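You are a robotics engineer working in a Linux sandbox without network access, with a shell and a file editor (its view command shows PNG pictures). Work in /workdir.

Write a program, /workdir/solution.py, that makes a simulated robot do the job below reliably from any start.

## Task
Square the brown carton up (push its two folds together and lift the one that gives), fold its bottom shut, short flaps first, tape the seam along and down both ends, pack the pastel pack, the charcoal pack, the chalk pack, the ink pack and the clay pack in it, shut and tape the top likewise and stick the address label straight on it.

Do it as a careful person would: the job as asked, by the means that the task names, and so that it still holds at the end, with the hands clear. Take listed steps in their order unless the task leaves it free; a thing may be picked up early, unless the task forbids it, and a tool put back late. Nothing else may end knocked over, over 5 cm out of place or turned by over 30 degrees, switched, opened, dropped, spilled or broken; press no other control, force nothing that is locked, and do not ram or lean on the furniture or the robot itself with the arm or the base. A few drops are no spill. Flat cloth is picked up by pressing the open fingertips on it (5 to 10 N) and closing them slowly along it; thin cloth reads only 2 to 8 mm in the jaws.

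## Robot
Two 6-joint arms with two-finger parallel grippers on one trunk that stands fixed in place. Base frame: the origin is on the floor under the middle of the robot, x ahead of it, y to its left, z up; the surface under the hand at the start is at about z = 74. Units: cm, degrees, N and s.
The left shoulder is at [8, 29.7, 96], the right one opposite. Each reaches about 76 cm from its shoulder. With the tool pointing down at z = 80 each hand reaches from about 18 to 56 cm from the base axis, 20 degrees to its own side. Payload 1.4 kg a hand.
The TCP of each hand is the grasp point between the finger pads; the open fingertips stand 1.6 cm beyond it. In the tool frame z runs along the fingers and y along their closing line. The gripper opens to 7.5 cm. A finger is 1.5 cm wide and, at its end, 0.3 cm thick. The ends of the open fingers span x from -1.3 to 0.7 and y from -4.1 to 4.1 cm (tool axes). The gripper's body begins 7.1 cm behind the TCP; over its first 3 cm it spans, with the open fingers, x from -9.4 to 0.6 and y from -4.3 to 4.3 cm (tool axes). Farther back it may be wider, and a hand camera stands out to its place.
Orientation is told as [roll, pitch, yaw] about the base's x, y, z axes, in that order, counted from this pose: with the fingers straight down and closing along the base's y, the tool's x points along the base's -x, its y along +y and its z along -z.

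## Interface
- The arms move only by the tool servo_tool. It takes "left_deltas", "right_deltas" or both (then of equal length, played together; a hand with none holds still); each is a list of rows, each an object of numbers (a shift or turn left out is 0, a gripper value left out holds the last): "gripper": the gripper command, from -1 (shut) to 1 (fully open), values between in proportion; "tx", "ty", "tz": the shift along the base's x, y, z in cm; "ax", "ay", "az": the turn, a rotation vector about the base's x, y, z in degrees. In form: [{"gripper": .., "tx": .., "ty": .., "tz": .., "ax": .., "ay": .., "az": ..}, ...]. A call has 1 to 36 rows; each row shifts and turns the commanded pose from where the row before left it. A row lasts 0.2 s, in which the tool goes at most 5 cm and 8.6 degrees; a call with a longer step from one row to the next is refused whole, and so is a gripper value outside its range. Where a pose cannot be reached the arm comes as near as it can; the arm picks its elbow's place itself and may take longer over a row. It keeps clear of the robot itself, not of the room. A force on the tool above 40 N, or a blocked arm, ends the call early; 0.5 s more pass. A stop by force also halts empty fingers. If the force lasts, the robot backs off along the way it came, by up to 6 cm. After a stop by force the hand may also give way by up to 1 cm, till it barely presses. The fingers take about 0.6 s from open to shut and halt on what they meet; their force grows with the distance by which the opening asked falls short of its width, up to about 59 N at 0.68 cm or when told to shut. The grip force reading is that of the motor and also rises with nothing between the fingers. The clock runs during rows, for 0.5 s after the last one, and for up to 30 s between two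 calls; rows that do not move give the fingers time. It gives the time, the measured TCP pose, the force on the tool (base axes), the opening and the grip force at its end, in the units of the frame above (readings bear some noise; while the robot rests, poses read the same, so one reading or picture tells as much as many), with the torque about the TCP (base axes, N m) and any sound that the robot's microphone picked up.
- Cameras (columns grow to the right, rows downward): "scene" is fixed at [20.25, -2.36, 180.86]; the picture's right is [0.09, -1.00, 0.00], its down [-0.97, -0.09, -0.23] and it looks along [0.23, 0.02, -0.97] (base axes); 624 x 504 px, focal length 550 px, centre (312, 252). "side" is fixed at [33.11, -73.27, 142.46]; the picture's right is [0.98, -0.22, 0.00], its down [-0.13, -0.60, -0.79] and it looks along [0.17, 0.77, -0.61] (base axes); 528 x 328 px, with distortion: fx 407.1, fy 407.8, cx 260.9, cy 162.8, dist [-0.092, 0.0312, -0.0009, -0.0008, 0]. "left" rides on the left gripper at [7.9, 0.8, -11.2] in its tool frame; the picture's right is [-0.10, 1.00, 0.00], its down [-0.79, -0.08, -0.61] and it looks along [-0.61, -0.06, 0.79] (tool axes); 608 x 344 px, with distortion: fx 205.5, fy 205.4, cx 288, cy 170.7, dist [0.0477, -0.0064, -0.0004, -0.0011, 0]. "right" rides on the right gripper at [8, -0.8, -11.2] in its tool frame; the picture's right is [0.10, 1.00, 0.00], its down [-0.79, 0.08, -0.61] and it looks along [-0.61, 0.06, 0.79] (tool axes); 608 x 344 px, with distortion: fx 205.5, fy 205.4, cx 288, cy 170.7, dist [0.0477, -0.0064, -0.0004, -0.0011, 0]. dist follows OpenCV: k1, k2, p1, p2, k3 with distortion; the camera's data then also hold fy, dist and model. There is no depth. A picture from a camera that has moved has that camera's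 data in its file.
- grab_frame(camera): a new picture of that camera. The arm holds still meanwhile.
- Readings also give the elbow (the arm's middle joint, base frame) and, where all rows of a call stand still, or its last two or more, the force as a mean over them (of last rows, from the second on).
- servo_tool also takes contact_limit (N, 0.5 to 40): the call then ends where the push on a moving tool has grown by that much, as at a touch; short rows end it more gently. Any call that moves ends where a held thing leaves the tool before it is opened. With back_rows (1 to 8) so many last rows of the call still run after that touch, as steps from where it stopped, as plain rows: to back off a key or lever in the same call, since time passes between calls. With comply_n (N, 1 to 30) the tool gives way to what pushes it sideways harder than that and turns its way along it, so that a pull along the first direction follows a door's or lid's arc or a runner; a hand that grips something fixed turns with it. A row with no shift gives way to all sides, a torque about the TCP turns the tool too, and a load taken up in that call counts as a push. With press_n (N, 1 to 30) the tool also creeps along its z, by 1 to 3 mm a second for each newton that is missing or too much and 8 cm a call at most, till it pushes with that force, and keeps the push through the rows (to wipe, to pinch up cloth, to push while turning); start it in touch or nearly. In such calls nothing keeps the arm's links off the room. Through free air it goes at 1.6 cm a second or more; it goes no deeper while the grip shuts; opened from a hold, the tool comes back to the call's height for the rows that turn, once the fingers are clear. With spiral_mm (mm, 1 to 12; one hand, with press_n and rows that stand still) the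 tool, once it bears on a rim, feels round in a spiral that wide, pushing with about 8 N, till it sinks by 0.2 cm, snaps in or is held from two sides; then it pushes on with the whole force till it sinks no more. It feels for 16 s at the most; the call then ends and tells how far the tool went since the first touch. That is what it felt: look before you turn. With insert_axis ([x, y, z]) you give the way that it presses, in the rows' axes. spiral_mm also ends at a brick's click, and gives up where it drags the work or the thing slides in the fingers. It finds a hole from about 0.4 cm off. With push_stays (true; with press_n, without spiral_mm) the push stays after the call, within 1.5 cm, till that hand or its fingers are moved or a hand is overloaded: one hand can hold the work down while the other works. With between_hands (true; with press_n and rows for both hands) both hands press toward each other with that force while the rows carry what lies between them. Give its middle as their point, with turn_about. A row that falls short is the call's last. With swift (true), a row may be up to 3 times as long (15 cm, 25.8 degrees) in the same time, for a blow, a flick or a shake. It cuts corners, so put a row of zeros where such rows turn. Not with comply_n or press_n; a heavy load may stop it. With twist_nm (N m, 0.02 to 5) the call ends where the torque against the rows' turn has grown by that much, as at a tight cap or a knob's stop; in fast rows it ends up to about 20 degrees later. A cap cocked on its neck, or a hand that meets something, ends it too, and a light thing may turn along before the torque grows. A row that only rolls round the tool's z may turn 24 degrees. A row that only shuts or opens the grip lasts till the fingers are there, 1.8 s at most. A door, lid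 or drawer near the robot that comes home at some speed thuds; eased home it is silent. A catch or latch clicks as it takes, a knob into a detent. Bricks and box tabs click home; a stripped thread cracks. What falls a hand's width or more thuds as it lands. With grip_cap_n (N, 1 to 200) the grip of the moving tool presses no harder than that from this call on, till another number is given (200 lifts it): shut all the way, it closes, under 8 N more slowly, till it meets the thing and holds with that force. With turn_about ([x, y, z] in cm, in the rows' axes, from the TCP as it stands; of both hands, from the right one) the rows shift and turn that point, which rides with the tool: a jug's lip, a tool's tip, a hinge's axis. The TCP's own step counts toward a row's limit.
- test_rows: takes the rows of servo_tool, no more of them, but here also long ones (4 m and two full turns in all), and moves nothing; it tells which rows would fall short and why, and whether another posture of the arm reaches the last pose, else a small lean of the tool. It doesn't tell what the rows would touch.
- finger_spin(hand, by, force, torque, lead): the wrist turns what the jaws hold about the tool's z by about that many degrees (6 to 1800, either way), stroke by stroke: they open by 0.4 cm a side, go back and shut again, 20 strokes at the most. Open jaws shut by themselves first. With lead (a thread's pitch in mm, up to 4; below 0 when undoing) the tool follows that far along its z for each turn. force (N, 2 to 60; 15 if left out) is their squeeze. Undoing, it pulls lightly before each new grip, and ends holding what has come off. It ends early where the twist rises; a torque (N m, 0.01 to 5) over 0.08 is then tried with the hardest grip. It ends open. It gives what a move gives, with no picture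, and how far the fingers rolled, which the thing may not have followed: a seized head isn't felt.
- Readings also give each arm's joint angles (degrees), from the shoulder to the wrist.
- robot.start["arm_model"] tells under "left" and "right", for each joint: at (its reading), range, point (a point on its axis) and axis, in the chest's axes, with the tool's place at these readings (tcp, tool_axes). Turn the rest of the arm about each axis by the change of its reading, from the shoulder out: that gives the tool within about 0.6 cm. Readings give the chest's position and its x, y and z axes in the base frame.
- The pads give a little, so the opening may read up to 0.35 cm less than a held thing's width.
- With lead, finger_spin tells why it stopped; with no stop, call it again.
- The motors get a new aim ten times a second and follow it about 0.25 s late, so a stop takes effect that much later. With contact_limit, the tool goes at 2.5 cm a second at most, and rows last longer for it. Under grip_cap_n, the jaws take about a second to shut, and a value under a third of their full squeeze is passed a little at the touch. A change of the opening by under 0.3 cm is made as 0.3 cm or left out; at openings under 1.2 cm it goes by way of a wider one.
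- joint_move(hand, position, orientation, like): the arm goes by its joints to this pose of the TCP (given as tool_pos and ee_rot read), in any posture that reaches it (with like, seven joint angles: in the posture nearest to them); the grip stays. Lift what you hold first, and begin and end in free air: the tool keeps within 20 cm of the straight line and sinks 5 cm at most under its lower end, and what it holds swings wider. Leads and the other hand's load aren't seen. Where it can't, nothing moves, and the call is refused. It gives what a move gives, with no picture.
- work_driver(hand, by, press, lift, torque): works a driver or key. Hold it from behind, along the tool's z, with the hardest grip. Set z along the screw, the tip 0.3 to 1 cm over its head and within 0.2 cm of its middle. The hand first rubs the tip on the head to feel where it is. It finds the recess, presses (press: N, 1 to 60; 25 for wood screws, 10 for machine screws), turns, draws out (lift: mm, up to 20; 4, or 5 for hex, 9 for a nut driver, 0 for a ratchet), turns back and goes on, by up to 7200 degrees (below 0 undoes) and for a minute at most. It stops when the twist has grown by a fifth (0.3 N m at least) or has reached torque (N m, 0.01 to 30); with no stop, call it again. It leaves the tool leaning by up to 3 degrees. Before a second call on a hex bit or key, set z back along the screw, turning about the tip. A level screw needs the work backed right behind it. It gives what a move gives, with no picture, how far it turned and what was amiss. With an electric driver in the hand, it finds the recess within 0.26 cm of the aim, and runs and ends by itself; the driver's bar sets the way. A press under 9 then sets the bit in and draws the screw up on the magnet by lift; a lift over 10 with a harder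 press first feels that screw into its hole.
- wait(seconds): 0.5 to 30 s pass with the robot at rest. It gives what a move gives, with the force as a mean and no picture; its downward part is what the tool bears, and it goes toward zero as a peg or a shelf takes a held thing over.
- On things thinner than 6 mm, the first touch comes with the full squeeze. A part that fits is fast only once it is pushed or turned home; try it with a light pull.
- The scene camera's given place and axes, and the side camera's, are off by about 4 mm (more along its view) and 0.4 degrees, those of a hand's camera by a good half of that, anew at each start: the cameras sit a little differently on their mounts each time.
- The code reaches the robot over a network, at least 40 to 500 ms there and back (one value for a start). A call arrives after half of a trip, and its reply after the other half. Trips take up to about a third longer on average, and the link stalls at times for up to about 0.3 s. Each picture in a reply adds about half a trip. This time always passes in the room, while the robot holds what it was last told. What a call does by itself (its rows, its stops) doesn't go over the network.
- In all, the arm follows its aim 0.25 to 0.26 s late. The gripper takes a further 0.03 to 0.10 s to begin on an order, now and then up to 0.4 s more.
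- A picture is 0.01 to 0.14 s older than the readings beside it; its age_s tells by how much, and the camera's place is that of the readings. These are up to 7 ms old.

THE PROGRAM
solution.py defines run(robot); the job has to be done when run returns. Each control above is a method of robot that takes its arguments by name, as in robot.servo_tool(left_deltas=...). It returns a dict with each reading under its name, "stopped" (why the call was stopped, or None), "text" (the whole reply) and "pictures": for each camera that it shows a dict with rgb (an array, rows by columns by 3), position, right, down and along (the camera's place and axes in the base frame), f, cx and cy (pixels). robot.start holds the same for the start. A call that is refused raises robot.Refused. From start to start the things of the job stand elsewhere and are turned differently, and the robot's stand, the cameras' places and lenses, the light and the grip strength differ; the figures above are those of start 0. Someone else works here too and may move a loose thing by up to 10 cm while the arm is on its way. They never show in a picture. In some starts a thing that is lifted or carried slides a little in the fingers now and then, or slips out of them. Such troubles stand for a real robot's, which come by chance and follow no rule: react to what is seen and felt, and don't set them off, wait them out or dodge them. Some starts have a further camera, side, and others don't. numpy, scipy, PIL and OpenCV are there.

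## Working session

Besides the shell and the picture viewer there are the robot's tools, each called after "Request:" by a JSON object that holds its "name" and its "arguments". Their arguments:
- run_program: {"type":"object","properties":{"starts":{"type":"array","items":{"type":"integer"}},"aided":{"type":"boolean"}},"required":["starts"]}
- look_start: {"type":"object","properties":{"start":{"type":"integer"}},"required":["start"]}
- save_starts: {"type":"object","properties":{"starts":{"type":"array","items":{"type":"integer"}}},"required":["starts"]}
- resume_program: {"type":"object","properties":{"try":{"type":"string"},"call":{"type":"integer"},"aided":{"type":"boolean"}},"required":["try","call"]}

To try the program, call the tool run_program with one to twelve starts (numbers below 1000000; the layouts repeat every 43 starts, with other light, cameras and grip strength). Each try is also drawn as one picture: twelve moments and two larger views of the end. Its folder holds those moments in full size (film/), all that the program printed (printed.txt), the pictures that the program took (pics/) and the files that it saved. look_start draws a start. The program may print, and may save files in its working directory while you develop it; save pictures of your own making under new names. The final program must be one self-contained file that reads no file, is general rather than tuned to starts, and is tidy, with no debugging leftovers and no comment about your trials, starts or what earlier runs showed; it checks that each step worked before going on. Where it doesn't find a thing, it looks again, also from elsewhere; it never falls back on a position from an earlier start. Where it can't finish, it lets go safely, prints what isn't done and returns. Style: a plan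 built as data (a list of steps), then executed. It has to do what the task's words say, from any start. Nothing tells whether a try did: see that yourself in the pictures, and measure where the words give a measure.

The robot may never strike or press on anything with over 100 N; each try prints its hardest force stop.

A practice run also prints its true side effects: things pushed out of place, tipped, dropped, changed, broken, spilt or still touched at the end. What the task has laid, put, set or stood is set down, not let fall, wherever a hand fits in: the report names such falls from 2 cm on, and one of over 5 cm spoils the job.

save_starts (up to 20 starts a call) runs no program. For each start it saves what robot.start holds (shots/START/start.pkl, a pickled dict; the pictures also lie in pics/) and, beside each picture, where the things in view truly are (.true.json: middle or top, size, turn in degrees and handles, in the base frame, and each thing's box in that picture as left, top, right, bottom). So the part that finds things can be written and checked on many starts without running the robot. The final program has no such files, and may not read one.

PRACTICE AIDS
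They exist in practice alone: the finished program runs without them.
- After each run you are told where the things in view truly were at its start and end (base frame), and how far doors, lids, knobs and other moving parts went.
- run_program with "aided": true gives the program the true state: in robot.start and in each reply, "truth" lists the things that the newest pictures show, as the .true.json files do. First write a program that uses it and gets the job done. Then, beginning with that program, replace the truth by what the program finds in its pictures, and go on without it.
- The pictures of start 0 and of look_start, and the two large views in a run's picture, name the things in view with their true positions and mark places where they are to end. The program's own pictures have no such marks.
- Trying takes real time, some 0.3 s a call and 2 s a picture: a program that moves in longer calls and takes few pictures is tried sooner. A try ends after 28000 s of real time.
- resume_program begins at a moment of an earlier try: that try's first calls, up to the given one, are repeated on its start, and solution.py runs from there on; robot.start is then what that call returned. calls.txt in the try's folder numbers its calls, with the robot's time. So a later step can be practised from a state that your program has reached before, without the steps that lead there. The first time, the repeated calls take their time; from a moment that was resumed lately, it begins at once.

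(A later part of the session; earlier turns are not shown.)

```bash
cd /workdir && wc -l parts/*.py && cat parts/p0*.py parts/p1*.py
```

```text
   94 parts/p0_head.py
  268 parts/p1_motion.py
  148 parts/p2_sight.py
  180 parts/p3_things.py
  222 parts/p4_job.py
  225 parts/p5_square.py
  249 parts/p6_flaps.py
  200 parts/p7_tape.py
  158 parts/p8_packs.py
   98 parts/p9_plan.py
 1842 total
"""Squares up, tapes, packs, shuts and labels the brown carton.

Lengths are in cm, angles in degrees and forces in N, in the robot's base frame.
A pose is a pair (point, rotation matrix).
"""
import cv2
import numpy as np
from scipy.ndimage import distance_transform_edt, map_coordinates
from scipy.optimize import least_squares, minimize
from scipy.spatial.transform import Rotation

X, Y, Z = np.eye(3)
DOWN = np.diag([-1.0, 1.0, -1.0])
SIDE = {"left": 1, "right": -1}
UNMOVED = (np.zeros(3), np.eye(3))
TABLE = 74.0


class Failed(Exception):
    """A step did not work. It may name an earlier step from which the work has to be done again."""

    def __init__(self, words, redo=None):
        super().__init__(words)
        self.redo = redo


def vec(*values):
    return np.array(values, float)


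def norm(v):
    return np.linalg.norm(v, axis=-1)


def unit(v):
    return v / norm(v)[..., None]


def sin(degrees):
    return np.sin(np.radians(degrees))


def cos(degrees):
    return np.cos(np.radians(degrees))


def heading(v):
    return np.degrees(np.arctan2(v[..., 1], v[..., 0]))


def wrap(degrees, period=360):
    return (degrees + period / 2) % period - period / 2


def turn(axis, degrees):
    return Rotation.from_rotvec(np.multiply.outer(np.radians(degrees), unit(axis))).as_matrix()


def turn_between(a, b):
    return Rotation.from_matrix(b @ a.T).as_rotvec(degrees=True)


def frame(z, x):
    """The rotation whose z axis is z and whose x axis is nearest to x."""
    z = unit(z)
    y = unit(np.cross(z, x))
    return np.stack([np.cross(y, z), y, z], -1)


def at_height(point, z):
    return vec(point[0], point[1], z)


def shifted(pose, by):
    return pose[0] + by, pose[1]


def backed(pose, by):
    """The pose drawn back along its fingers."""
    return pose[0] - by * pose[1][:, 2], pose[1]


def compose(outer, inner):
    return outer[0] + outer[1] @ inner[0], outer[1] @ inner[1]


def undo(pose):
    return -pose[0] @ pose[1], pose[1].T


def placing(spot, point, rotation):
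    """The pose that puts a spot given in tool axes on a point."""
    return point - rotation @ spot, rotation


# ---------------------------------------------------------------- the arms

UPPER_ARM, FOREARM, WRIST, HAND, HAND_OFFSET, ELBOW_KINK = 26.4, 25.22, 7.4, 16.63, 4.4, 13.76
JOINT_LOW, JOINT_HIGH = vec(-148, -88, 27, -88, 2, -118), vec(173, 118, 175, 88, 178, 118)
JOINT_STIFFNESS = vec(80, 80, 80, 10, 10, 10) * 100
OPEN, NO_LOAD = 7.5, np.zeros((0, 4))


def arm_base(hand):
    return vec(6, 30 * SIDE[hand], 96)


def forward(hand, q):
    """Tool point, tool axes and the chain shoulder, elbow, wrist, hand for joint angles (..., 6)."""
    s = SIDE[hand]
    q1, q2, q3, q4, q5, q6 = (q[..., i, None] for i in range(6))
    out = cos(q1) * X - s * sin(q1) * Y
    side = np.cross(Z, out)
    shoulder = arm_base(hand) + 2 * out
    elbow = shoulder + UPPER_ARM * (sin(q2) * out + cos(q2) * Z)
    wrist = elbow + FOREARM * (sin(q2 + q3 - ELBOW_KINK) * out + cos(q2 + q3 - ELBOW_KINK) * Z)
    link = sin(q2 + q3 + q4) * out + cos(q2 + q3 + q4) * Z
    root = wrist + WRIST * link
    z = sin(q5) * link - s * cos(q5) * side
    across = sin(q5) * side + s * cos(q5) * link
    y = cos(q6) * across - s * sin(q6) * np.cross(z, across)
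    x = np.cross(y, z)
    return root + HAND * z + HAND_OFFSET * x, np.stack([x, y, z], -1), (shoulder, elbow, wrist, root)


def inverse(hand, point, rotation):
    """Joint angles for poses, and their margin in degrees; an arm near full stretch has little margin, too."""
    s = SIDE[hand]
    x, y, z = (rotation[..., i] for i in range(3))
    d = point - HAND * z - HAND_OFFSET * x - arm_base(hand)
    out = unit(d * (1, 1, 0))
    side = np.cross(Z, out)
    swing = np.degrees(np.arcsin(np.clip((z * side).sum(-1), -1, 1)))
    pitch = np.degrees(np.arctan2(-z[..., 2], (z * out).sum(-1)))
    link = cos(pitch)[..., None] * out - sin(pitch)[..., None] * Z
    u, v = (d * out).sum(-1) - 2 - WRIST * cos(pitch), d[..., 2] + WRIST * sin(pitch)
    span = np.hypot(u, v)
    bend = np.degrees(np.arccos(np.clip((span ** 2 - UPPER_ARM ** 2 - FOREARM ** 2) / (2 * UPPER_ARM * FOREARM), -1, cos(14.5))))
    q2 = np.degrees(np.arctan2(u, v) - np.arctan2(FOREARM * sin(bend), UPPER_ARM + FOREARM * cos(bend)))
    q3 = bend + ELBOW_KINK
    across = cos(swing)[..., None] * side - sin(swing)[..., None] * link
    roll = np.degrees(np.arctan2((np.cross(across, y) * z).sum(-1), (across * y).sum(-1)))
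    q = np.stack([-s * heading(d), q2, q3, pitch - q2 - q3 + 90, 90 + s * swing, -s * roll], -1)
    slack = UPPER_ARM + FOREARM - span
    return q, np.minimum(np.minimum(q - JOINT_LOW, JOINT_HIGH - q).min(-1), 2.5 * (slack - 0.4))


def stacked(poses):
    return np.array([pose[0] for pose in poses]), np.array([pose[1] for pose in poses])


def truly(hand, q, errors):
    """The pose of an arm that reads these joint angles, given the errors of its six joints and of its place."""
    return shifted(forward(hand, q + errors[:6]), errors[6:])


def commands(hand, poses, errors):
    """What to ask of an arm with these errors; at a joint's limit, the tool's turn gives way."""
    points, rotations = stacked(poses)
    for _ in range(3):
        q = np.clip(inverse(hand, points - errors[6:], rotations)[0] - errors[:6], JOINT_LOW + 1, JOINT_HIGH - 1)
        rotations = truly(hand, q, errors)[1]
    return list(zip(*forward(hand, q)[:2]))


def pushing(hand, pose, spot, force):
    """The aim with which the soft joints bring a spot of the tool to bear with this force at this pose."""
    q = inverse(hand, *pose)[0]
    point, rotation, _ = forward(hand, q + np.vstack([np.zeros(6), 0.01 * np.eye(6)]))
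    spots = point + rotation @ spot
    torque = (spots[1:] - spots[0]) @ force / np.radians(0.01)
    return forward(hand, np.clip(q + np.degrees(torque / JOINT_STIFFNESS), JOINT_LOW + 1, JOINT_HIGH - 1))[:2]


def bearing(hand, spot, point, rotation, force):
    """The aim with which a spot of the tool bears on a point with this force."""
    return pushing(hand, placing(spot, point, rotation), spot, force)


def hand_balls(width):
    """Balls (x, y, z, radius) in tool axes that fill the gripper and its camera."""
    finger = [(-0.3, 0.2, 1.0, 0.6), (-0.6, 0.3, -0.8, 1.0), (-2.2, 0.3, -1.0, 0.7), (-0.8, 0.7, -3.2, 1.3),
              (-3.8, 0.5, -3.4, 1.2), (-1.0, 0.9, -5.8, 1.5), (-4.0, 0.8, -5.8, 1.5), (-6.6, 0.6, -6.0, 1.3)]
    balls = [(x, s * (y + width / 2), z, r) for x, y, z, r in finger for s in (-1, 1)]
    balls += [(x, y, -8.8, 1.8) for x in (-1.2, -4.4, -7.6) for y in (-3, 0, 3)]
    balls += [(-4.4, 0, -12.5, 3.3), (1.5, 0, -12, 1.0), (4.5, 0, -12, 1.0), (8.5, 0, -12.2, 2.0)]
    return np.array(balls)


def arm_balls(hand, q, balls):
    """Centres (..., n, 3) and radii (n) of the balls of a whole arm."""
    point, rotation, (shoulder, elbow, wrist, root) = forward(hand, q)
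    motor = root + 5.2 * np.cross(unit(root - wrist), unit(np.cross(Z, wrist - arm_base(hand))))
    links = [elbow + f * (wrist - elbow) for f in (0, 0.25, 0.5, 0.75, 1)] + [root, motor, (shoulder + elbow) / 2]
    tool = point[..., None, :] + balls[:, :3] @ np.swapaxes(rotation, -1, -2)
    return np.concatenate([np.stack(links, -2), tool], -2), np.r_[5, 4, 3.6, 3.6, 4, 4, 3.4, 4.5, balls[:, 3]]


def block(centre, half, rotation=np.eye(3)):
    return vec(*centre), rotation, vec(*half)


def block_distance(solid, points):
    centre, rotation, half = solid
    d = np.abs((points - centre) @ rotation) - half
    return norm(np.maximum(d, 0)) + np.minimum(d.max(-1), 0)


def part_way(a, b, share):
    return a[0] + share * (b[0] - a[0]), Rotation.from_rotvec(share * turn_between(a[1], b[1]), degrees=True).as_matrix() @ a[1]


class Rig:
    """Moves the arms, and knows what they must keep clear of."""

    def __init__(self, robot):
        self.robot, self.reading = robot, robot.start
        self.errors = dict.fromkeys(SIDE, np.zeros(9))
        self.aim, self.asked = ({hand: self.read_pose(hand) for hand in SIDE} for _ in range(2))
        self.load = dict.fromkeys(SIDE, NO_LOAD)
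        self.solids = {"table": block((80, 0, TABLE - 5), (70, 120, 5)), "mount": block((-5, 0, 86), (20, 45, 3)),
                       "mast": block((-4, 0, 130), (3, 3, 45))}
        self.random = np.random.default_rng(0)

    def read_pose(self, hand):
        rotation = Rotation.from_euler("xyz", self.reading[hand + "_ee_rot"], degrees=True).as_matrix()
        return vec(*self.reading[hand + "_tool_pos"]), rotation @ DOWN

    def corrected(self, hand, pose):
        return truly(hand, inverse(hand, *pose)[0], self.errors[hand])

    def pose(self, hand):
        return self.corrected(hand, self.read_pose(hand))

    def spot(self, hand, spot):
        point, rotation = self.pose(hand)
        return point + rotation @ spot

    def width(self, hand):
        return self.reading[hand + "_width"]

    def force(self, hand):
        return vec(*self.reading[hand + "_force"])

    def call(self, control, **arguments):
        reply = getattr(self.robot, control)(**arguments)
        if "left_tool_pos" in reply:
            self.reading = reply
        return reply

    def wait(self, seconds):
        self.call("wait", seconds=seconds)

    def play(self, paths, widths=None, hold=0, may_stop=False, **options):
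        """Runs the hands through lists of poses, a row each. Where they may stop, it tells why they did."""
        count = max(len(path) for path in paths.values()) + hold
        paths = {hand: path + path[-1:] * (count - len(path)) for hand, path in paths.items()}
        for first in range(0, count, 36):
            deltas = {}
            for hand, path in paths.items():
                rows = deltas[hand + "_deltas"] = []
                for pose in commands(hand, path[first:first + 36], self.errors[hand]):
                    shift, spin = pose[0] - self.asked[hand][0], turn_between(self.asked[hand][1], pose[1])
                    share = 1 / max(1, norm(shift) / 4.95, norm(spin) / 8.5)
                    rows.append(dict(zip(("tx", "ty", "tz", "ax", "ay", "az"), (share * np.r_[shift, spin]).round(4).tolist())))
                    self.asked[hand] = part_way(self.asked[hand], pose, share)
                self.aim[hand] = path[-1]
                if first == 0 and hand in (widths or {}):
                    rows[0]["gripper"] = float(np.clip(2 * widths[hand] / OPEN - 1, -1, 1))
            reply = self.call("servo_tool", **deltas, **options)
            stop = reply["stopped"] or ("out of reach" if "out of reach" in reply["text"] else None)
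            if stop:
                for hand in paths:
                    self.aim[hand], self.asked[hand] = self.pose(hand), self.read_pose(hand)
                if may_stop:
                    return stop
                raise Failed(f"the move was stopped: {stop}")
        return None

    def follow(self, ways, speed=3.0, spin=7.0, **options):
        """Moves the hands together on straight lines through lists of poses."""
        paths = {hand: [self.aim[hand]] for hand in ways}
        for goals in zip(*ways.values()):
            count = 1
            for hand, goal in zip(ways, goals):
                last = paths[hand][-1]
                joints = np.abs(inverse(hand, *goal)[0] - inverse(hand, *last)[0]).max()
                count = max(count, norm(goal[0] - last[0]) / speed, norm(turn_between(last[1], goal[1])) / spin, joints / 9)
            for hand, goal in zip(ways, goals):
                last = paths[hand][-1]
                paths[hand] += [part_way(last, goal, share) for share in np.linspace(0, 1, int(count + 1.9999))[1:]]
        return self.play({hand: path[1:] for hand, path in paths.items()}, **options)

    def line(self, hand, *poses, width=None, **options):
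        return self.follow({hand: poses}, widths=None if width is None else {hand: width}, **options)

    def shift(self, hand, by, **options):
        return self.line(hand, shifted(self.aim[hand], by), **options)

    def grip(self, hand, width, **options):
        if self.line(hand, self.aim[hand], width=width, hold=3, may_stop=True, **options):
            self.wait(0.5)

    def settle(self, hand, point, within=0.2, tries=2):
        """Takes out what friction and load leave between the tool and a point."""
        for _ in range(tries):
            error = point - self.pose(hand)[0]
            if norm(error) > within:
                self.shift(hand, error, hold=1)

    def clearance(self, hand, q, width=None, ignore=(), other=True):
        """The least gap between an arm, with its load, and the solids and the other arm."""
        balls = np.vstack([hand_balls(self.width(hand) if width is None else width), self.load[hand]])
        centres, radii = arm_balls(hand, q, balls)
        gaps = [(block_distance(solid, centres) - radii).min(-1) for name, solid in self.solids.items()
                if not name.startswith(ignore)]
        if other:
            far = "right" if hand == "left" else "left"
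            balls = np.vstack([hand_balls(self.width(far)), self.load[far]])
            others, sizes = arm_balls(far, inverse(far, *self.pose(far))[0], balls)
            squares = (centres ** 2).sum(-1)[..., None] + (others ** 2).sum(-1) - 2 * centres @ others.T
            gaps.append((np.sqrt(np.maximum(squares, 0)) - radii[:, None] - sizes).min((-1, -2)) - 1)
        return np.min(gaps, 0)

    def route(self, hand, goal, width, ignore):
        """Joint angles through which an arm gets to a pose with room to spare."""
        (start, _), (end, margin) = inverse(hand, *self.aim[hand]), inverse(hand, *goal)
        if margin < 0:
            raise Failed(f"the {hand} arm cannot reach {goal[0].round()}")
        ends = self.clearance(hand, np.array([start, end]), width, ignore)
        f = np.linspace(0, 1, 25)
        wanted = np.minimum(3, np.minimum(ends[0] - 0.3 + 8 * f, ends[1] - 0.3 + 8 * (1 - f)))
        mix = np.array([np.interp(f, (0, 1 / 3, 2 / 3, 1), row) for row in np.eye(4)]).T
        best, cost, spread = start + np.linspace(0, 1, 4)[:, None] * (end - start), np.inf, 0
        for spread in (0, 15, 25, 25, 15, 30, 10, 20, 10, 30, 10, 5):
            ways = best + np.zeros((60 if spread else 1, 1, 1))
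            ways[:, 1:3] += spread * self.random.normal(size=(len(ways), 1, 6)) * (0.7, 1, 1, 1, 1, 0.5)
            ways[:, 1:3] += spread * self.random.normal(size=(len(ways), 2, 6)) * 0.4
            ways[:, 1:3] = np.clip(ways[:, 1:3], JOINT_LOW + (5, 60, 32, 2, 8, 0), JOINT_HIGH - (5, 5, 4, 2, 8, 0))
            lack = np.maximum(wanted - self.clearance(hand, mix @ ways, width, ignore), 0).max(-1)
            costs = 400 * lack + np.abs(np.diff(ways, axis=1)).max(-1).sum(-1)
            if costs.min() < cost:
                best, cost, short = ways[costs.argmin()], costs.min(), lack[costs.argmin()]
            if short < 0.2:
                break
        if short > 2:
            raise Failed(f"the {hand} arm finds no free way to {goal[0].round()}")
        return best

    def travel(self, hand, goal, width=None, ignore=(), speed=4.6, spin=8.0, hold=0):
        """Moves a hand through free air, round what is in the way."""
        way = self.route(hand, goal, None if width is None else max(width, self.width(hand)), ignore)
        f = np.linspace(0, 3, 241)
        q = np.array([np.interp(f, range(4), joint) for joint in way.T]).T
        points, rotations, _ = forward(hand, q)
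        spins = Rotation.from_matrix(rotations[1:] @ np.swapaxes(rotations[:-1], 1, 2)).magnitude()
        rows = np.max([norm(np.diff(points, axis=0)) / speed, np.degrees(spins) / spin, np.abs(np.diff(q, axis=0)).max(1) / 10], 0)
        rows = np.r_[0, np.cumsum(rows * np.interp(f[1:], (0, 0.3, 2.6, 3), (1.6, 1, 1, 1.8)) + 1e-6)]
        marks = np.interp(np.linspace(0, rows[-1], int(rows[-1]) + 2)[1:], rows, f)
        points, rotations, _ = forward(hand, np.array([np.interp(marks, range(4), joint) for joint in way.T]).T)
        self.play({hand: list(zip(points, rotations))}, None if width is None else {hand: width}, hold)
```

```bash
cd /workdir && cat parts/p6*.py
```

```text
# ---------------------------------------------------------------- the flaps

FACE = vec(0.4, 0, 1.6)


def other(hand):
    return "right" if hand == "left" else "left"


def short_grip(job, depth):
    """The left hand's pose on the upright short flap at its end."""
    along, across = axes(job.places["carton"])
    rotation = frame(sin(28) * across - cos(28) * Z, -across)
    point = at_height(job.places["carton"], job.crease + 3) + HALF_LONG * along + 0.5 * across
    return backed(placing(TIP, point, rotation), (4.5 - depth) / cos(28))


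def long_grip(job, depth):
    """The right hand's pose on the upright near long flap."""
    along, across = axes(job.places["carton"])
    lean = 44 - 1.3 * depth
    point = at_height(job.places["carton"], job.crease + 7.85 - depth) + (0.6 * depth - 9.7) * along - HALF_SHORT * across
    return placing(TIP, point, frame(sin(lean) * along - cos(lean) * Z, -along))


def hold_flap(job, hand, grip):
    """Holds the carton still by an upright flap."""
    if hand in job.anchors:
        return
    if not job.anchors:
        job.find("carton")
    for _ in range(3):
        job.travel(hand, grip(job, -2), width=5, hold=1)
        if job.anchors or not job.moved("carton"):
            break
    job.line(hand, shifted(grip(job, 4.5), job.aim[hand][0] - job.pose(hand)[0]), speed=2, hold=1)
    job.settle(hand, grip(job, 4.5)[0], 0.3, 1)
    job.grip(hand, 0, grip_cap_n=200)
    dbg(job, "hold", hand, job.width(hand), "truth")
    if not 0.1 < job.width(hand) < 1:
        raise Failed("the fingers missed the flap")
    job.anchors.add(hand)


def leave_flap(job, hand, grip):
    if hand in job.anchors:
        job.grip(hand, 5)
        job.line(hand, grip(job, -2))
        job.anchors.remove(hand)


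def along_crease(job, hand):
    """Tool axes with the fingers leant in from a hand's end of the carton, parallel to its long walls."""
    end = SIDE[hand] * axes(job.places["carton"])[0]
    return turn(end, -5 * (hand == "left")) @ frame(-sin(53) * end - cos(53) * Z, end)


class Bender:
    """Pushes a flap over with shut fingertips. It feels where they are, and adapts its push so that they do not slide."""

    def __init__(self, job, hand, name):
        self.job, self.hand, self.name, self.short, self.drift = job, hand, name, name in SIDE, 0 * Z
        self.along, self.across = axes(job.places["carton"])
        self.end = SIDE[hand] * self.along
        self.out, self.edge = (self.end, self.across) if self.short else (SIDE[hand] * self.across, self.end)
        self.hinge = at_height(job.places["carton"], job.crease)
        self.hinge += HALF_LONG * self.out if self.short else HALF_SHORT * self.out + 0.8 * self.end + 0.35 * Z
        self.angle, self.wanted = job.flaps[name], 5.8 if self.short else 5.5
        self.radius, self.aside = self.wanted, 0
        self.before = self.aim(self.angle, off=2.7)

    def flap(self, angle):
        return cos(angle) * Z - sin(angle) * self.out

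    def contact(self, angle):
        """The tool's axes, and the spot of it that touches."""
        if not self.short:
            return along_crease(self.job, self.hand), FACE
        lean, spin = np.interp(angle, (0, 60, 80, 100, 130, 160), (28, 34, 38, 40, 28, 12)), np.interp(angle, (15, 60), (0, 90))
        rotation = turn(self.along, -10) @ frame(-sin(lean) * self.end - cos(lean) * Z, sin(spin) * self.end - cos(spin) * self.across)
        return rotation, vec(0.4 * sin(spin), 0, 1.6)

    def aim(self, angle, force=0, off=0, held_as=None):
        rotation, spot = self.contact(angle if held_as is None else held_as)
        point = self.hinge + self.drift + self.radius * self.flap(angle) - (0.3 + off) * self.flap(angle + 90) + self.aside * self.edge
        return bearing(self.hand, spot, point, rotation, force * self.flap(angle + 90))

    def feel(self, goal):
        """The flap's angle, and how far the fingertips are from the crease and from their place along it."""
        arm = self.job.spot(self.hand, self.contact(goal)[1]) + 0.3 * self.flap(goal + 90) - self.hinge - self.drift
        return goal + wrap(np.degrees(np.arctan2(-arm @ self.out, arm[2])) - goal), np.hypot(arm @ self.out, arm[2]), arm @ self.edge

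    def bend(self, until, force, lead, backing, drift):
        """Bends the flap step by step, and tells whether it got there.

        The other hand takes the push: backing gives its aim for a level force, and drift how far the carton has given way.
        """
        job, hand = self.job, self.hand
        lag = (job.aim[hand][0] - self.before[0]) * self.short
        self.radius, self.aside = self.wanted + lag @ self.flap(self.angle), lag @ self.edge
        steps = [(self.angle, 0), (self.angle + 15, 0.6 * force), (self.angle + 25, force)]
        for _ in range(24):
            job.follow({hand: [self.aim(*step) for step in steps], other(hand): [backing(push * cos(angle)) for angle, push in steps]},
                       speed=1.2, spin=5)
            self.drift, goal = drift(), steps[-1][0]
            self.angle, reach, astray = self.feel(goal)
            dbg(job, self.name, round(goal), round(self.angle), reach, astray, force, self.radius, self.drift @ self.out, *["truth"] * (not self.short))
            if not 3.2 < reach < 7.7:
                break
            job.flaps[self.name] = max(job.flaps[self.name], 0.62 * self.angle - 3)
            if self.angle > until:
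                return True
            force = np.clip(force + 0.12 * (goal + lead - self.angle), 3, 13)
            self.radius = np.clip(self.radius + 0.4 * (self.wanted - reach), self.wanted - 1.2, self.wanted + 1.4)
            self.aside = np.clip(self.aside - 0.5 * astray, -1.5, 1.5) * self.short
            steps = [(min(self.angle + 10, until + 5), force)]
        return False

    def leave(self):
        self.radius, self.aside = self.wanted, 0
        steps = [(at, off) for at, off in ((130, 0), (100, 0), (75, 1), (55, 2.5)) if at < self.angle] + [(30, 5)]
        self.job.line(self.hand, *[self.aim(at, off=off, held_as=self.angle) for at, off in steps], speed=2)
        self.job.note("carton", self.job.places["carton"])


def fold_short(job, hand):
    """Bends the short flap at a hand's end far into the carton, which the other hand holds. It springs back to level."""
    anchor = other(hand)
    hold_flap(job, anchor, long_grip if hand == "left" else short_grip)
    leave_flap(job, hand, short_grip)
    bender, rest, origin = Bender(job, hand, hand), job.aim[anchor], job.pose(anchor)[0]
    job.travel(hand, bender.before, width=0, hold=1)
    job.settle(hand, bender.before[0], 0.3, 1)
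    bent = bender.bend(153, 6, 6, lambda force: pushing(anchor, rest, 0 * Z, 0.6 * force * bender.out),
                       lambda: (job.pose(anchor)[0] - origin) * (1, 1, 0))
    job.line(anchor, rest)
    job.wait(3)
    dbg(job, "bent", "truth")
    bender.leave()
    if not bent:
        raise Failed(f"the {hand} short flap did not bend far enough")


def behind_wall(job, hand, force=0, off=0):
    """The aim with which shut fingers back the long wall on a hand's side, just under its crease."""
    end, out = (SIDE[hand] * way for way in axes(job.places["carton"]))
    point = at_height(job.places["carton"], job.crease) + 0.8 * end + (HALF_SHORT + off) * out
    if hand == "left":
        return bearing(hand, FACE, point + 1.4 * out - 2 * Z, along_crease(job, hand), -force * (out + 0.25 * Z))
    return bearing(hand, TIP, point + 0.4 * out - Z, leaning(heading(-out) + 15, 45, 70), -force * out)


def fold_long(job, name):
    """Bends a long flap flat while the other hand backs the opposite wall. It springs half way back."""
    hand = "left" if name == "far" else "right"
    backer = other(hand)
    leave_flap(job, "right", long_grip)
    job.find("carton")
    for _ in range(3):
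        bender = Bender(job, hand, name)
        poses = {hand: bender.before, backer: behind_wall(job, backer, 0, 2)}
        for each in SIDE:
            job.travel(each, poses[each], width=0, hold=1)
        if not job.moved("carton", 1.2):
            break
    for each in SIDE:
        job.settle(each, poses[each][0], 0.3, 1)
    touch = behind_wall(job, backer)
    bent = bender.bend(77, 9, 2, lambda force: behind_wall(job, backer, 0.75 * max(force, 0)),
                       lambda: (job.spot(backer, TIP) - touch[0] - touch[1] @ TIP) @ bender.out * bender.out)
    if bent:
        job.follow({hand: [bender.aim(90, 10), bender.aim(90, 14)], backer: [touch, behind_wall(job, backer, 0, 2.5)]}, speed=1.2)
        job.wait(5)
        job.flaps[name] = 52
    height = job.spot(hand, FACE)[2] - job.crease - LID
    dbg(job, "bent", height, "truth")
    job.line(backer, behind_wall(job, backer, 0, 3))
    bender.leave()
    if not bent or abs(height) > 1.5:
        raise Failed(f"the {name} long flap would not go down")


# ---------------------------------------------------------------- moving the carton between two fingertips

PIVOT_Z = 82.6


class Ends:
    """Holds the carton with shut fingertips on the middles of its end walls."""

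    def __init__(self, job, lean, roll, force):
        self.job, self.lean, self.roll, self.force = job, lean, roll, force

    def pose(self, hand, place, z, swing, off=0):
        side = SIDE[hand]
        facing = axes((0, 0, min(place[2], 111 + 11 * side)))[0]
        rotation = turn(facing, -swing) @ leaning(heading(-side * facing), self.lean, -self.roll * side)
        return placing(TIP, at_height(place, z) + (11.7 + off) * side * axes(place)[0], rotation)

    def carry(self, places, z, swing, share=1, speed=1, spin=4, hold=1):
        self.job.follow({hand: [pushing(hand, self.pose(hand, place, z, swing), TIP, 0.45 * Z * (z > 88) - share * self.force * side * axes(place)[0])
                                for place in places] for hand, side in SIDE.items()}, speed, spin, hold=hold)

    def take(self, z, swing):
        for _ in range(3):
            for hand in SIDE:
                self.job.travel(hand, self.pose(hand, self.job.places["carton"], z, swing, 2.5), width=0, hold=1)
            if not self.job.moved("carton"):
                break
        place = self.job.places["carton"][:3]
        for hand in SIDE:
            self.job.settle(hand, self.pose(hand, place, z, swing, 2.5)[0], 0.25, 1)
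        for share in (0, 1):
            self.carry([place], z, swing, share, hold=share)
        return place

    def leave(self, place, z, swing):
        self.job.follow({hand: [self.pose(hand, place, z + up, swing, off) for up, off in ((0, 0), (0, 2.5), (3, 3))] for hand in SIDE}, speed=1.5)
        self.job.note("carton", place)


def steer(job, yaw):
    """Slides and turns the carton to the work place."""
    goal, z = vec(*job.work, yaw), job.crease - 2.5
    ends = Ends(job, np.interp(job.work[0], (41, 43.5), (50, 56)), 10, 5)
    for _ in range(3):
        error = job.find("carton")[:3] - goal
        if norm(error[:2]) < 2.5 and abs(error[2]) < 5:
            return
        ends.carry(np.linspace(ends.take(z, 10), goal, 6)[1:], z, 10, speed=1.2, hold=2)
        ends.leave(goal, z, 10)
    raise Failed("the carton would not turn")


def turn_over(job):
    """Lifts the carton by its ends, below its middle, so that its shut end swings down."""
    x, ends = max(min(job.work[0], 40), job.front + 9), Ends(job, 42, 70, 7)
    goal = vec(x - 1, max(job.work[1], 1.5 * (x - 40)), 90)
    job.find("carton")
    ends.carry(np.linspace(ends.take(PIVOT_Z, 20), goal, 4)[1:], PIVOT_Z, 20, hold=0)
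    for swing, hold in ((20, 1), (-20, 3), (0, 1)):
        ends.carry([goal], 90, swing, spin=5, hold=hold)
    dbg(job, "hung", "truth")
    ends.carry([goal], PIVOT_Z - 0.3, 0, speed=0.8)
    job.crease, job.flaps = UPRIGHT, dict.fromkeys(FLAPS, 0)
    ends.leave(goal, PIVOT_Z, 0)
    job.find("carton")
```

```bash
cd /workdir && cat parts/p2*.py parts/p3*.py
```

```text
# ---------------------------------------------------------------- pictures

# Hues as (log red/green, log blue/green), counted from the blue mat's.
HUES = {
    "mat": [(0, 0), (0.08, -0.03), (-0.06, 0.04)],
    "grey": [(0.24, -0.17), (0.32, -0.25)],
    "brown": [(0.48, -0.48), (0.56, -0.58)],
    "orange": [(0.7, -0.72), (0.82, -0.95), (0.92, -1.3)],
    "yellow": [(0.42, -0.9), (0.5, -1.3)],
    "red": [(0.72, -0.3), (1.0, -0.34), (1.35, -0.5)],
    "green": [(0.05, -0.42), (-0.15, -0.56), (-0.35, -0.72)],
    "blue": [(0.1, 0.17), (0, 0.3), (-0.12, 0.45)],
}
COLOURS = list(HUES) + ["dark", "white", "hidden"]
HIDDEN = COLOURS.index("hidden")
MAT_TONE = vec(-0.25, 0.16, 4.7)
CORNERS = np.array([(x, y, z) for x in (-1, 1) for y in (-1, 1) for z in (-1, 1)])


def colour_map(rgb):
    """For each pixel, its place in COLOURS."""
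    log = np.log(cv2.GaussianBlur(rgb.astype(np.float32), (0, 0), 0.6) + 4)
    tone = np.stack([log[..., 0] - log[..., 1], log[..., 2] - log[..., 1], log.mean(-1)], -1)
    mat = (norm(tone[..., :2] - MAT_TONE[:2]) < 0.2) & (tone[..., 2] > 3.8)
    tone -= np.median(tone[mat], 0) if mat.sum() > 3000 else MAT_TONE
    colours = np.argmin([np.min([np.hypot(tone[..., 0] - a, tone[..., 1] - b) for a, b in hues], 0) for hues in HUES.values()], 0)
    mat = (norm(tone[..., :2]) < 0.1).astype(np.float32)
    light = tone[..., 2] - cv2.blur(mat * tone[..., 2], (51, 51)) / (cv2.blur(mat, (51, 51)) + 0.02)
    grey = colours == COLOURS.index("grey")
    colours[grey & (light < -0.3)] = COLOURS.index("dark")
    colours[grey & (light > 0.3)] = COLOURS.index("white")
    return colours.astype(np.uint8)


def corners(solid):
    centre, rotation, half = solid
    return centre + (CORNERS * half) @ rotation.T


def hand_parts(pose, width):
    """The fingers and the gripper's body as convex sets of points."""
    finger = np.array([(x, y, z) for z, wide, thick in ((1.8, 1.2, 0.5), (-4.5, 7, 2.4), (-7.1, 9, 2.4))
                       for x in (0.9, -wide) for y in (width / 2 - 0.15, width / 2 + thick)])
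    body = corners(block((-4.4, 0, -8.6), (5.2, 5.5, 1.7)))
    return [pose[0] + part @ pose[1].T for part in (finger, finger * (1, -1, 1), body)]


class View:
    """A picture sorted into colours, with the robot's own arms blanked."""

    def __init__(self, picture, rig=None, correction=UNMOVED):
        rotation = Rotation.from_matrix(np.array([picture[name] for name in ("right", "down", "along")]).T).as_matrix()
        self.origin, self.axes = compose(correction, (vec(*picture["position"]), rotation))
        self.focal = vec(picture["f"], picture.get("fy", picture["f"]))
        self.centre = vec(picture["cx"], picture["cy"])
        self.rgb = picture["rgb"]
        if "dist" in picture:
            matrix = np.array([(self.focal[0], 0, self.centre[0]), (0, self.focal[1], self.centre[1]), (0, 0, 1)])
            self.rgb = cv2.undistort(self.rgb, matrix, vec(*picture["dist"]))
        self.colours = colour_map(self.rgb)
        hidden = (self.rgb.max(-1) == 0).astype(np.uint8) if "dist" in picture else np.zeros_like(self.colours)
        for hand in SIDE if rig else ():
            pose = rig.pose(hand)
            hidden |= self.outline(hand_parts(pose, rig.width(hand)))
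            if norm(pose[0] - self.origin) > 15:
                centres, radii = arm_balls(hand, inverse(hand, *pose)[0], hand_balls(0)[-4:])
                for pixel, depth, radius in zip(self.project(centres), self.depth(centres), radii + 1):
                    if depth > radius:
                        cv2.circle(hidden, tuple(pixel.astype(int).tolist()), int(self.focal[0] * radius / depth), 1, -1)
        self.colours[hidden > 0] = HIDDEN

    def depth(self, points):
        return (points - self.origin) @ self.axes[:, 2]

    def project(self, points):
        local = (points - self.origin) @ self.axes
        return self.centre + self.focal * np.clip(local[..., :2] / np.maximum(local[..., 2:], 0.5), -20, 20)

    def on_level(self, pixels, z):
        """Where the sight lines of pixels meet a height."""
        rays = np.concatenate([(pixels - self.centre) / self.focal, np.ones_like(pixels[..., :1])], -1) @ self.axes.T
        return self.origin + rays * (z - self.origin[2]) / np.minimum(rays[..., 2:], -1e-3)

    def weights(self, other=0.0, **weights):
        return np.array([weights.get(name, 0 if name == "hidden" else other) for name in COLOURS], np.float32)[self.colours]

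    def colour_at(self, points):
        pixels = self.project(points).round().astype(int)
        inside = ((pixels >= 0) & (pixels < self.colours.shape[::-1])).all(-1)
        pixels = pixels * inside[..., None]
        return np.array(COLOURS)[np.where(inside, self.colours[pixels[..., 1], pixels[..., 0]], HIDDEN)]

    def outline(self, parts):
        """The pixels that convex sets of points cover."""
        mask = np.zeros_like(self.colours)
        for part in parts:
            if self.depth(part).max() > 1:
                cv2.fillConvexPoly(mask, cv2.convexHull((self.project(part) * 16).round().astype(np.int32)), 1, shift=4)
        return mask

    def blank(self, *solids):
        self.colours[self.outline([corners(solid) for solid in solids]) > 0] = HIDDEN

    def share(self, parts, *colours):
        """The part of an outline's visible pixels that has one of these colours, and their number."""
        seen = self.colours[(self.outline(parts) > 0) & (self.colours != HIDDEN)]
        return np.isin(seen, [COLOURS.index(name) for name in colours]).sum() / max(len(seen), 1), len(seen)

    def patches(self, z, least, *colours):
        """The points, at a height, of each patch of these colours that covers so many square cm; largest first."""
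        mask = np.isin(self.colours, [COLOURS.index(name) for name in colours]).astype(np.uint8)
        mask = cv2.morphologyEx(cv2.morphologyEx(mask, cv2.MORPH_OPEN, np.ones((2, 2))), cv2.MORPH_CLOSE, np.ones((3, 3)))
        count, labels, stats, _ = cv2.connectedComponentsWithStats(mask)
        found = []
        for label in 1 + np.flatnonzero(stats[1:, 4] > 12):
            points = self.on_level(np.argwhere(labels == label)[:, ::-1].astype(float), z)
            area = np.sum(self.depth(points) ** 3) / self.focal.prod() / (self.origin[2] - z)
            if area > least:
                found.append((area, points))
        return [points for _, points in sorted(found, key=lambda item: -item[0])]

    def spots(self, z, apart, *colours):
        """The thickest spots of these colours, at a height and so far apart."""
        mask = np.isin(self.colours, [COLOURS.index(name) for name in colours]).astype(np.uint8)
        thickness = cv2.distanceTransform(cv2.morphologyEx(mask, cv2.MORPH_CLOSE, np.ones((2, 2))), cv2.DIST_L2, 5)
        rows, columns = np.nonzero((thickness >= cv2.dilate(thickness, np.ones((7, 7)))) & (thickness > 1.5))
        points = self.on_level(np.stack([columns, rows], -1).astype(float), z)
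        sizes, found = thickness[rows, columns] * self.depth(points) / self.focal[0], []
        for i in np.argsort(-sizes):
            if 0.45 < sizes[i] < 5 and all(norm(points[i, :2] - other) > apart for other in found):
                found.append(points[i, :2])
        return found

    def fit(self, layers, starts, steps, doubt=lambda values: 0):
        """The values with which a shape best covers its colours.

        Each layer is a function from values to convex parts, with a weight for each pixel.
        """
        def cost(values):
            return doubt(values) - sum(cv2.sumElems(cv2.copyTo(weights, self.outline(shape(values))))[0] for shape, weights in layers)

        def refine(values, scale):
            simplex = values + scale * np.vstack([np.zeros(len(steps)), np.diag(steps)])
            return minimize(cost, values, method="Nelder-Mead", options=dict(initial_simplex=simplex, xatol=0.1 * scale, fatol=1e9)).x

        best = min((refine(values, 1) for values in sorted((vec(*start) for start in starts), key=cost)[:4]), key=cost)
        return refine(refine(best, 0.5), 0.25)

# ---------------------------------------------------------------- the things; a place is (x, y, yaw)

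PACKS = {"pastel": ("orange", vec(8.5, 5.6, 2.4)), "charcoal": ("dark", vec(10, 4, 2.2)),
         "chalk": ("green", vec(8.2, 5.2, 2.8)), "ink": ("blue", vec(6.2, 4.2, 4)), "clay": ("red", vec(7, 4.5, 2.4))}
LABEL, LABEL_Z = vec(11.4, 7.6, 0), 81.5
GUN_Z, ROLL, ROLLER, GUN_WEIGHT_AT = 76.9, vec(13, 2.6, 0), vec(23.5, -3.5, 0), vec(11, 1, 0)
HALF_LONG, HALF_SHORT, FLAP = 11.2, 7.7, 7.5
FLAPS = ("left", "right", "near", "far")
BOTTOM_UP, UPRIGHT, LID = 91.3, 84.3, 0.55  # the heights of the upper short flaps' creases, and of the shut lid over them


def on(place, local, z=0):
    """Points given in a place's own axes, their heights counted from z."""
    return vec(place[0], place[1], z) + np.asarray(local) @ turn(Z, place[2]).T


def standing(place, size, floor=TABLE):
    return block((place[0], place[1], floor + size[2] / 2), vec(*size) / 2, turn(Z, place[2]))


def disc(centre, radius, low, high):
    return np.array([centre + vec(radius * cos(a), radius * sin(a), z) for a in range(0, 360, 20) for z in (low, high)])


def flat_panels(place):
    panels = ((7.5, 22, 25.3, 0.2), (-11, 15, 24.5, 0.4), (11, 15, 24.5, 0.8), (-7.5, 22, 25.3, 1.1))
    return [block(on(place, (s, 0, up), TABLE), (long / 2, wide / 2, 0.18), turn(Z, place[2])) for s, long, wide, up in panels]


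def flat_shape(place):
    return [corners(panel) for panel in flat_panels(place)]


def gun_handle(place):
    return [on(place, corners(block((0.3, 0, 0), (6.3, 1.15, 1.5))), GUN_Z), on(place, disc(ROLL, 3.6, 2.7, 2.8), GUN_Z)]


def gun_roll(place):
    return [on(place, disc(ROLL, 5.3, -2.4, 2.4), GUN_Z)]


def label_shape(place, z=LABEL_Z):
    return [corners(standing(place, LABEL, z))]


def middle(points):
    return points[:, :2].mean(0)


def find_flat(view, near=None):
    """The place of the flat carton; its yaw runs along its length, to the left."""
    weights = view.weights(brown=1, mat=-1)
    spots = [near[:2]] if near is not None else [middle(p) for p in view.patches(TABLE, 60, "brown") if middle(p)[0] < 70]
    starts = [(x + dx, y + dy, yaw) for x, y in spots[:3] for dx in (-4, 0, 4) for dy in (-4, 0, 4) for yaw in range(50, 131, 10)]
    if starts:
        place = view.fit([(flat_shape, weights)], starts, (2, 2, 5))
        if view.share(flat_shape(place), "brown")[0] > 0.85:
            return place
    return None


def axes(place):
    """The ways along the carton to its left end, and across it away from the robot."""
    return turn(Z, place[2]) @ X, turn(Z, place[2]) @ -Y


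def tube_shape(place):
    """The walls of the squared carton that lies on a long side; a fourth value is the angle at its corners."""
    along, across = axes(place)
    foot = [at_height(place, TABLE) + side * HALF_LONG * along for side in (-1, 1)]
    ring = foot + [point + 2 * HALF_SHORT * (sin(place[3]) * Z + cos(place[3]) * along) for point in foot[::-1]]
    return [np.array([point + end * across for point in (ring[i - 1], ring[i]) for end in (-12.4, 12.4)]) for i in range(4)]


def carton_shape(place, crease, flaps):
    """The standing carton with its flaps folded by these angles; a fourth value is the angle at its corners."""
    a, b = turn(Z, place[2] + (90 - place[3]) / 2) @ X * HALF_LONG, turn(Z, place[2] + (90 + place[3]) / 2) @ X * HALF_SHORT
    parts, floor = [], []
    for out, edge, angle in zip((a, -a, b, -b), (b, b, a, a), (flaps[name] for name in FLAPS)):
        rim = at_height(place, crease + 0.2) + out + np.array([edge, -edge])
        inward = -unit(out - edge * (out @ edge) / (edge @ edge))
        floor.append(rim - (crease + 0.2 - TABLE) * Z)
        parts += [np.vstack([rim, floor[-1]]), np.vstack([rim, rim + FLAP * (cos(angle) * Z + sin(angle) * inward)])]
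    return parts + [np.vstack(floor)] * (crease == UPRIGHT)


def find_brown(view, shape, near, slack=4):
    """The place and corner angle with which a shape of the carton fits the picture."""
    weights = view.weights(brown=1, orange=0.5, mat=-1)
    expected, scale = np.r_[near[:3], 90], vec(1, 1, 4, slack)
    far = [middle(patch) for patch in view.patches(TABLE + 10, 80, "brown", "orange") if norm(middle(patch) - near[:2]) < 25]
    for starts in ([expected + (x, y, yaw, 0) for x in (-2, 0, 2) for y in (-2, 0, 2) for yaw in (-10, 0, 10)],
                   [(x, y, near[2] + yaw, 90) for x, y in far[:2] for yaw in range(-90, 90, 15)]):
        if starts:
            place = view.fit([(shape, weights)], starts, (1, 1, 4, 4), lambda values: 4 * np.abs((values - expected) / scale).sum())
            bare, count = view.share(shape(place), "mat")
            brown = view.share(shape(place), "brown", "orange")[0]
            if bare < 0.06 and brown > 0.55 and count > 0.35 * view.outline(shape(place)).sum():
                return place
    return None


def find_pack(view, name, likely, floor=TABLE):
    """The place of a pack that lies flat at a height, at a spot that is likely."""
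    colour, size = PACKS[name]

    def shape(place, grown=0):
        return [corners(standing(place, size + (grown, grown, 0), floor))]

    def band(place):
        return [on(place, size * [(x, y, 1) for x in (0.14, 0.42) for y in (-0.46, 0.46)], floor)]

    body = view.weights(-1, **{"grey": 0.3, "white": 0.3, "brown": -0.7, colour: 1})
    layers = [(shape, 1.3 * body), (lambda place: shape(place, 1.6), -0.3 * body), (band, view.weights(white=0.7, **{colour: -0.7}))]
    best, best_mark = None, 0.55
    for x, y in [spot for spot in view.spots(floor + size[2], 4, colour) if likely(spot)][:8]:
        starts = [(x + d * cos(yaw), y + d * sin(yaw), yaw) for yaw in range(0, 360, 20) for d in (0, 1.5, 3)]
        place = view.fit(layers, starts, (1, 1, 8))
        (own, count), (wide, wide_count) = (view.share(shape(place, grown), colour, "white", "grey") for grown in (0, 2.4))
        spill = (wide * wide_count - own * count) / max(wide_count - count, 1)
        mark = min(own, 3 * view.share(shape(place), colour)[0], 0.2 + view.share(band(place), "white", "grey")[0],
                   1.3 * count / max(view.outline(shape(place)).sum(), 1)) - 0.6 * max(spill - 0.25, 0)
        if mark > best_mark:
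            best, best_mark = place, mark
    return best


def find_gun(view, near=None):
    """The place of the tape gun's handle; its yaw points to the nose."""
    layers = [(gun_handle, view.weights(-1, red=1)), (gun_roll, view.weights(-1, red=0.5, orange=1, yellow=0.5, brown=0.4))]
    spots = [middle(patch) for patch in view.patches(GUN_Z + 2, 8, "red")]
    starts = [(*(spot - turn(Z, yaw)[:2] @ part), yaw) for spot in spots for part in (0 * ROLL, ROLL) for yaw in range(-180, 180, 15)]
    starts = starts if near is None else [near] + [start for start in starts if norm(near[:2] - start[:2]) < 14]
    if starts:
        place = view.fit(layers, starts, (1, 1, 5))
        (red, count), (roll, _) = view.share(gun_handle(place)[:1], "red"), view.share(gun_roll(place), "red", "orange", "brown")
        if red > 0.7 and roll > 0.7 and count > 0.4 * view.outline(gun_handle(place)[:1]).sum() > 0:
            return place
    return None


def find_label(view, z=LABEL_Z, near=None):
    """The place of the address label; its yaw runs along its length."""
    weights = view.weights(-1, white=1, grey=-0.2, dark=-0.5)
    best, best_mark = None, 0.45
    for patch in view.patches(z, 25, "white"):
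        x, y = middle(patch)
        if np.ptp(patch, axis=0).max() > 20 or (norm(near[:2] - (x, y)) > 14 if near is not None else not (45 < x < 95 and -45 < y < 5)):
            continue
        place = view.fit([(lambda p: label_shape(p, z), weights)], [(x, y, yaw) for yaw in range(-90, 90, 10)], (1, 1, 5))
        rim = on(place, [(x, y, 0) for x in range(-2, 7) for y in (-4.8, 4.8)], z)
        mark = view.share(label_shape(place, z), "white", "grey")[0] - np.mean(view.colour_at(rim) == "white")
        if mark > best_mark:
            best, best_mark = vec(place[0], place[1], wrap(place[2], 180)), mark
    return best


def find_room(view):
    """The table's front edge, and solids for the wall, the board and the cloth."""
    patches = view.patches(TABLE, 40, "mat")
    if not patches:
        raise Failed("the table is not in view")
    mat = np.vstack([patch for patch in patches if abs(middle(patch)[1] - 5) < 50 and 15 < middle(patch)[0] < 95])
    front, left = np.percentile(mat[:, 0], 0.3), np.percentile(mat[:, 1], 99.8)
    lines = np.arange(0, 31, 3)
    ends = np.array([np.max(mat[abs(mat[:, 1] - y) < 1, 0], initial=55) for y in lines])
    slope = np.median([(ends[j] - ends[i]) / (lines[j] - lines[i]) for j in range(len(lines)) for i in range(j)])
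    board = (np.median(ends - slope * lines), 0, -np.degrees(np.arctan(np.clip(slope, -0.3, 0.3))))
    right = max([y for y in range(-20, 0) if view.colour_at(on(board, (3.5, y, 0), TABLE)) == "mat"], default=-20)
    solids = {"wall": block((50, max(left, 40) + 6, 110), (90, 5, 60)),
              "board": block(on(board, (5, right + 30, 95)), (5, 30, 21), turn(Z, board[2]))}
    cloth = [patch for patch in view.patches(TABLE + 2, 25, "yellow") if middle(patch)[1] < -30]
    low, high = np.percentile(cloth[0], (0.5, 99.5), axis=0) if cloth else (vec(35, -70, 76), vec(65, -42, 76))
    solids["cloth"] = block((low + high) / 2, (high - low) / 2 + (0, 0, 3))
    return front, solids


def around(place, distance):
    return lambda spot: norm(spot - place[:2]) < distance
```

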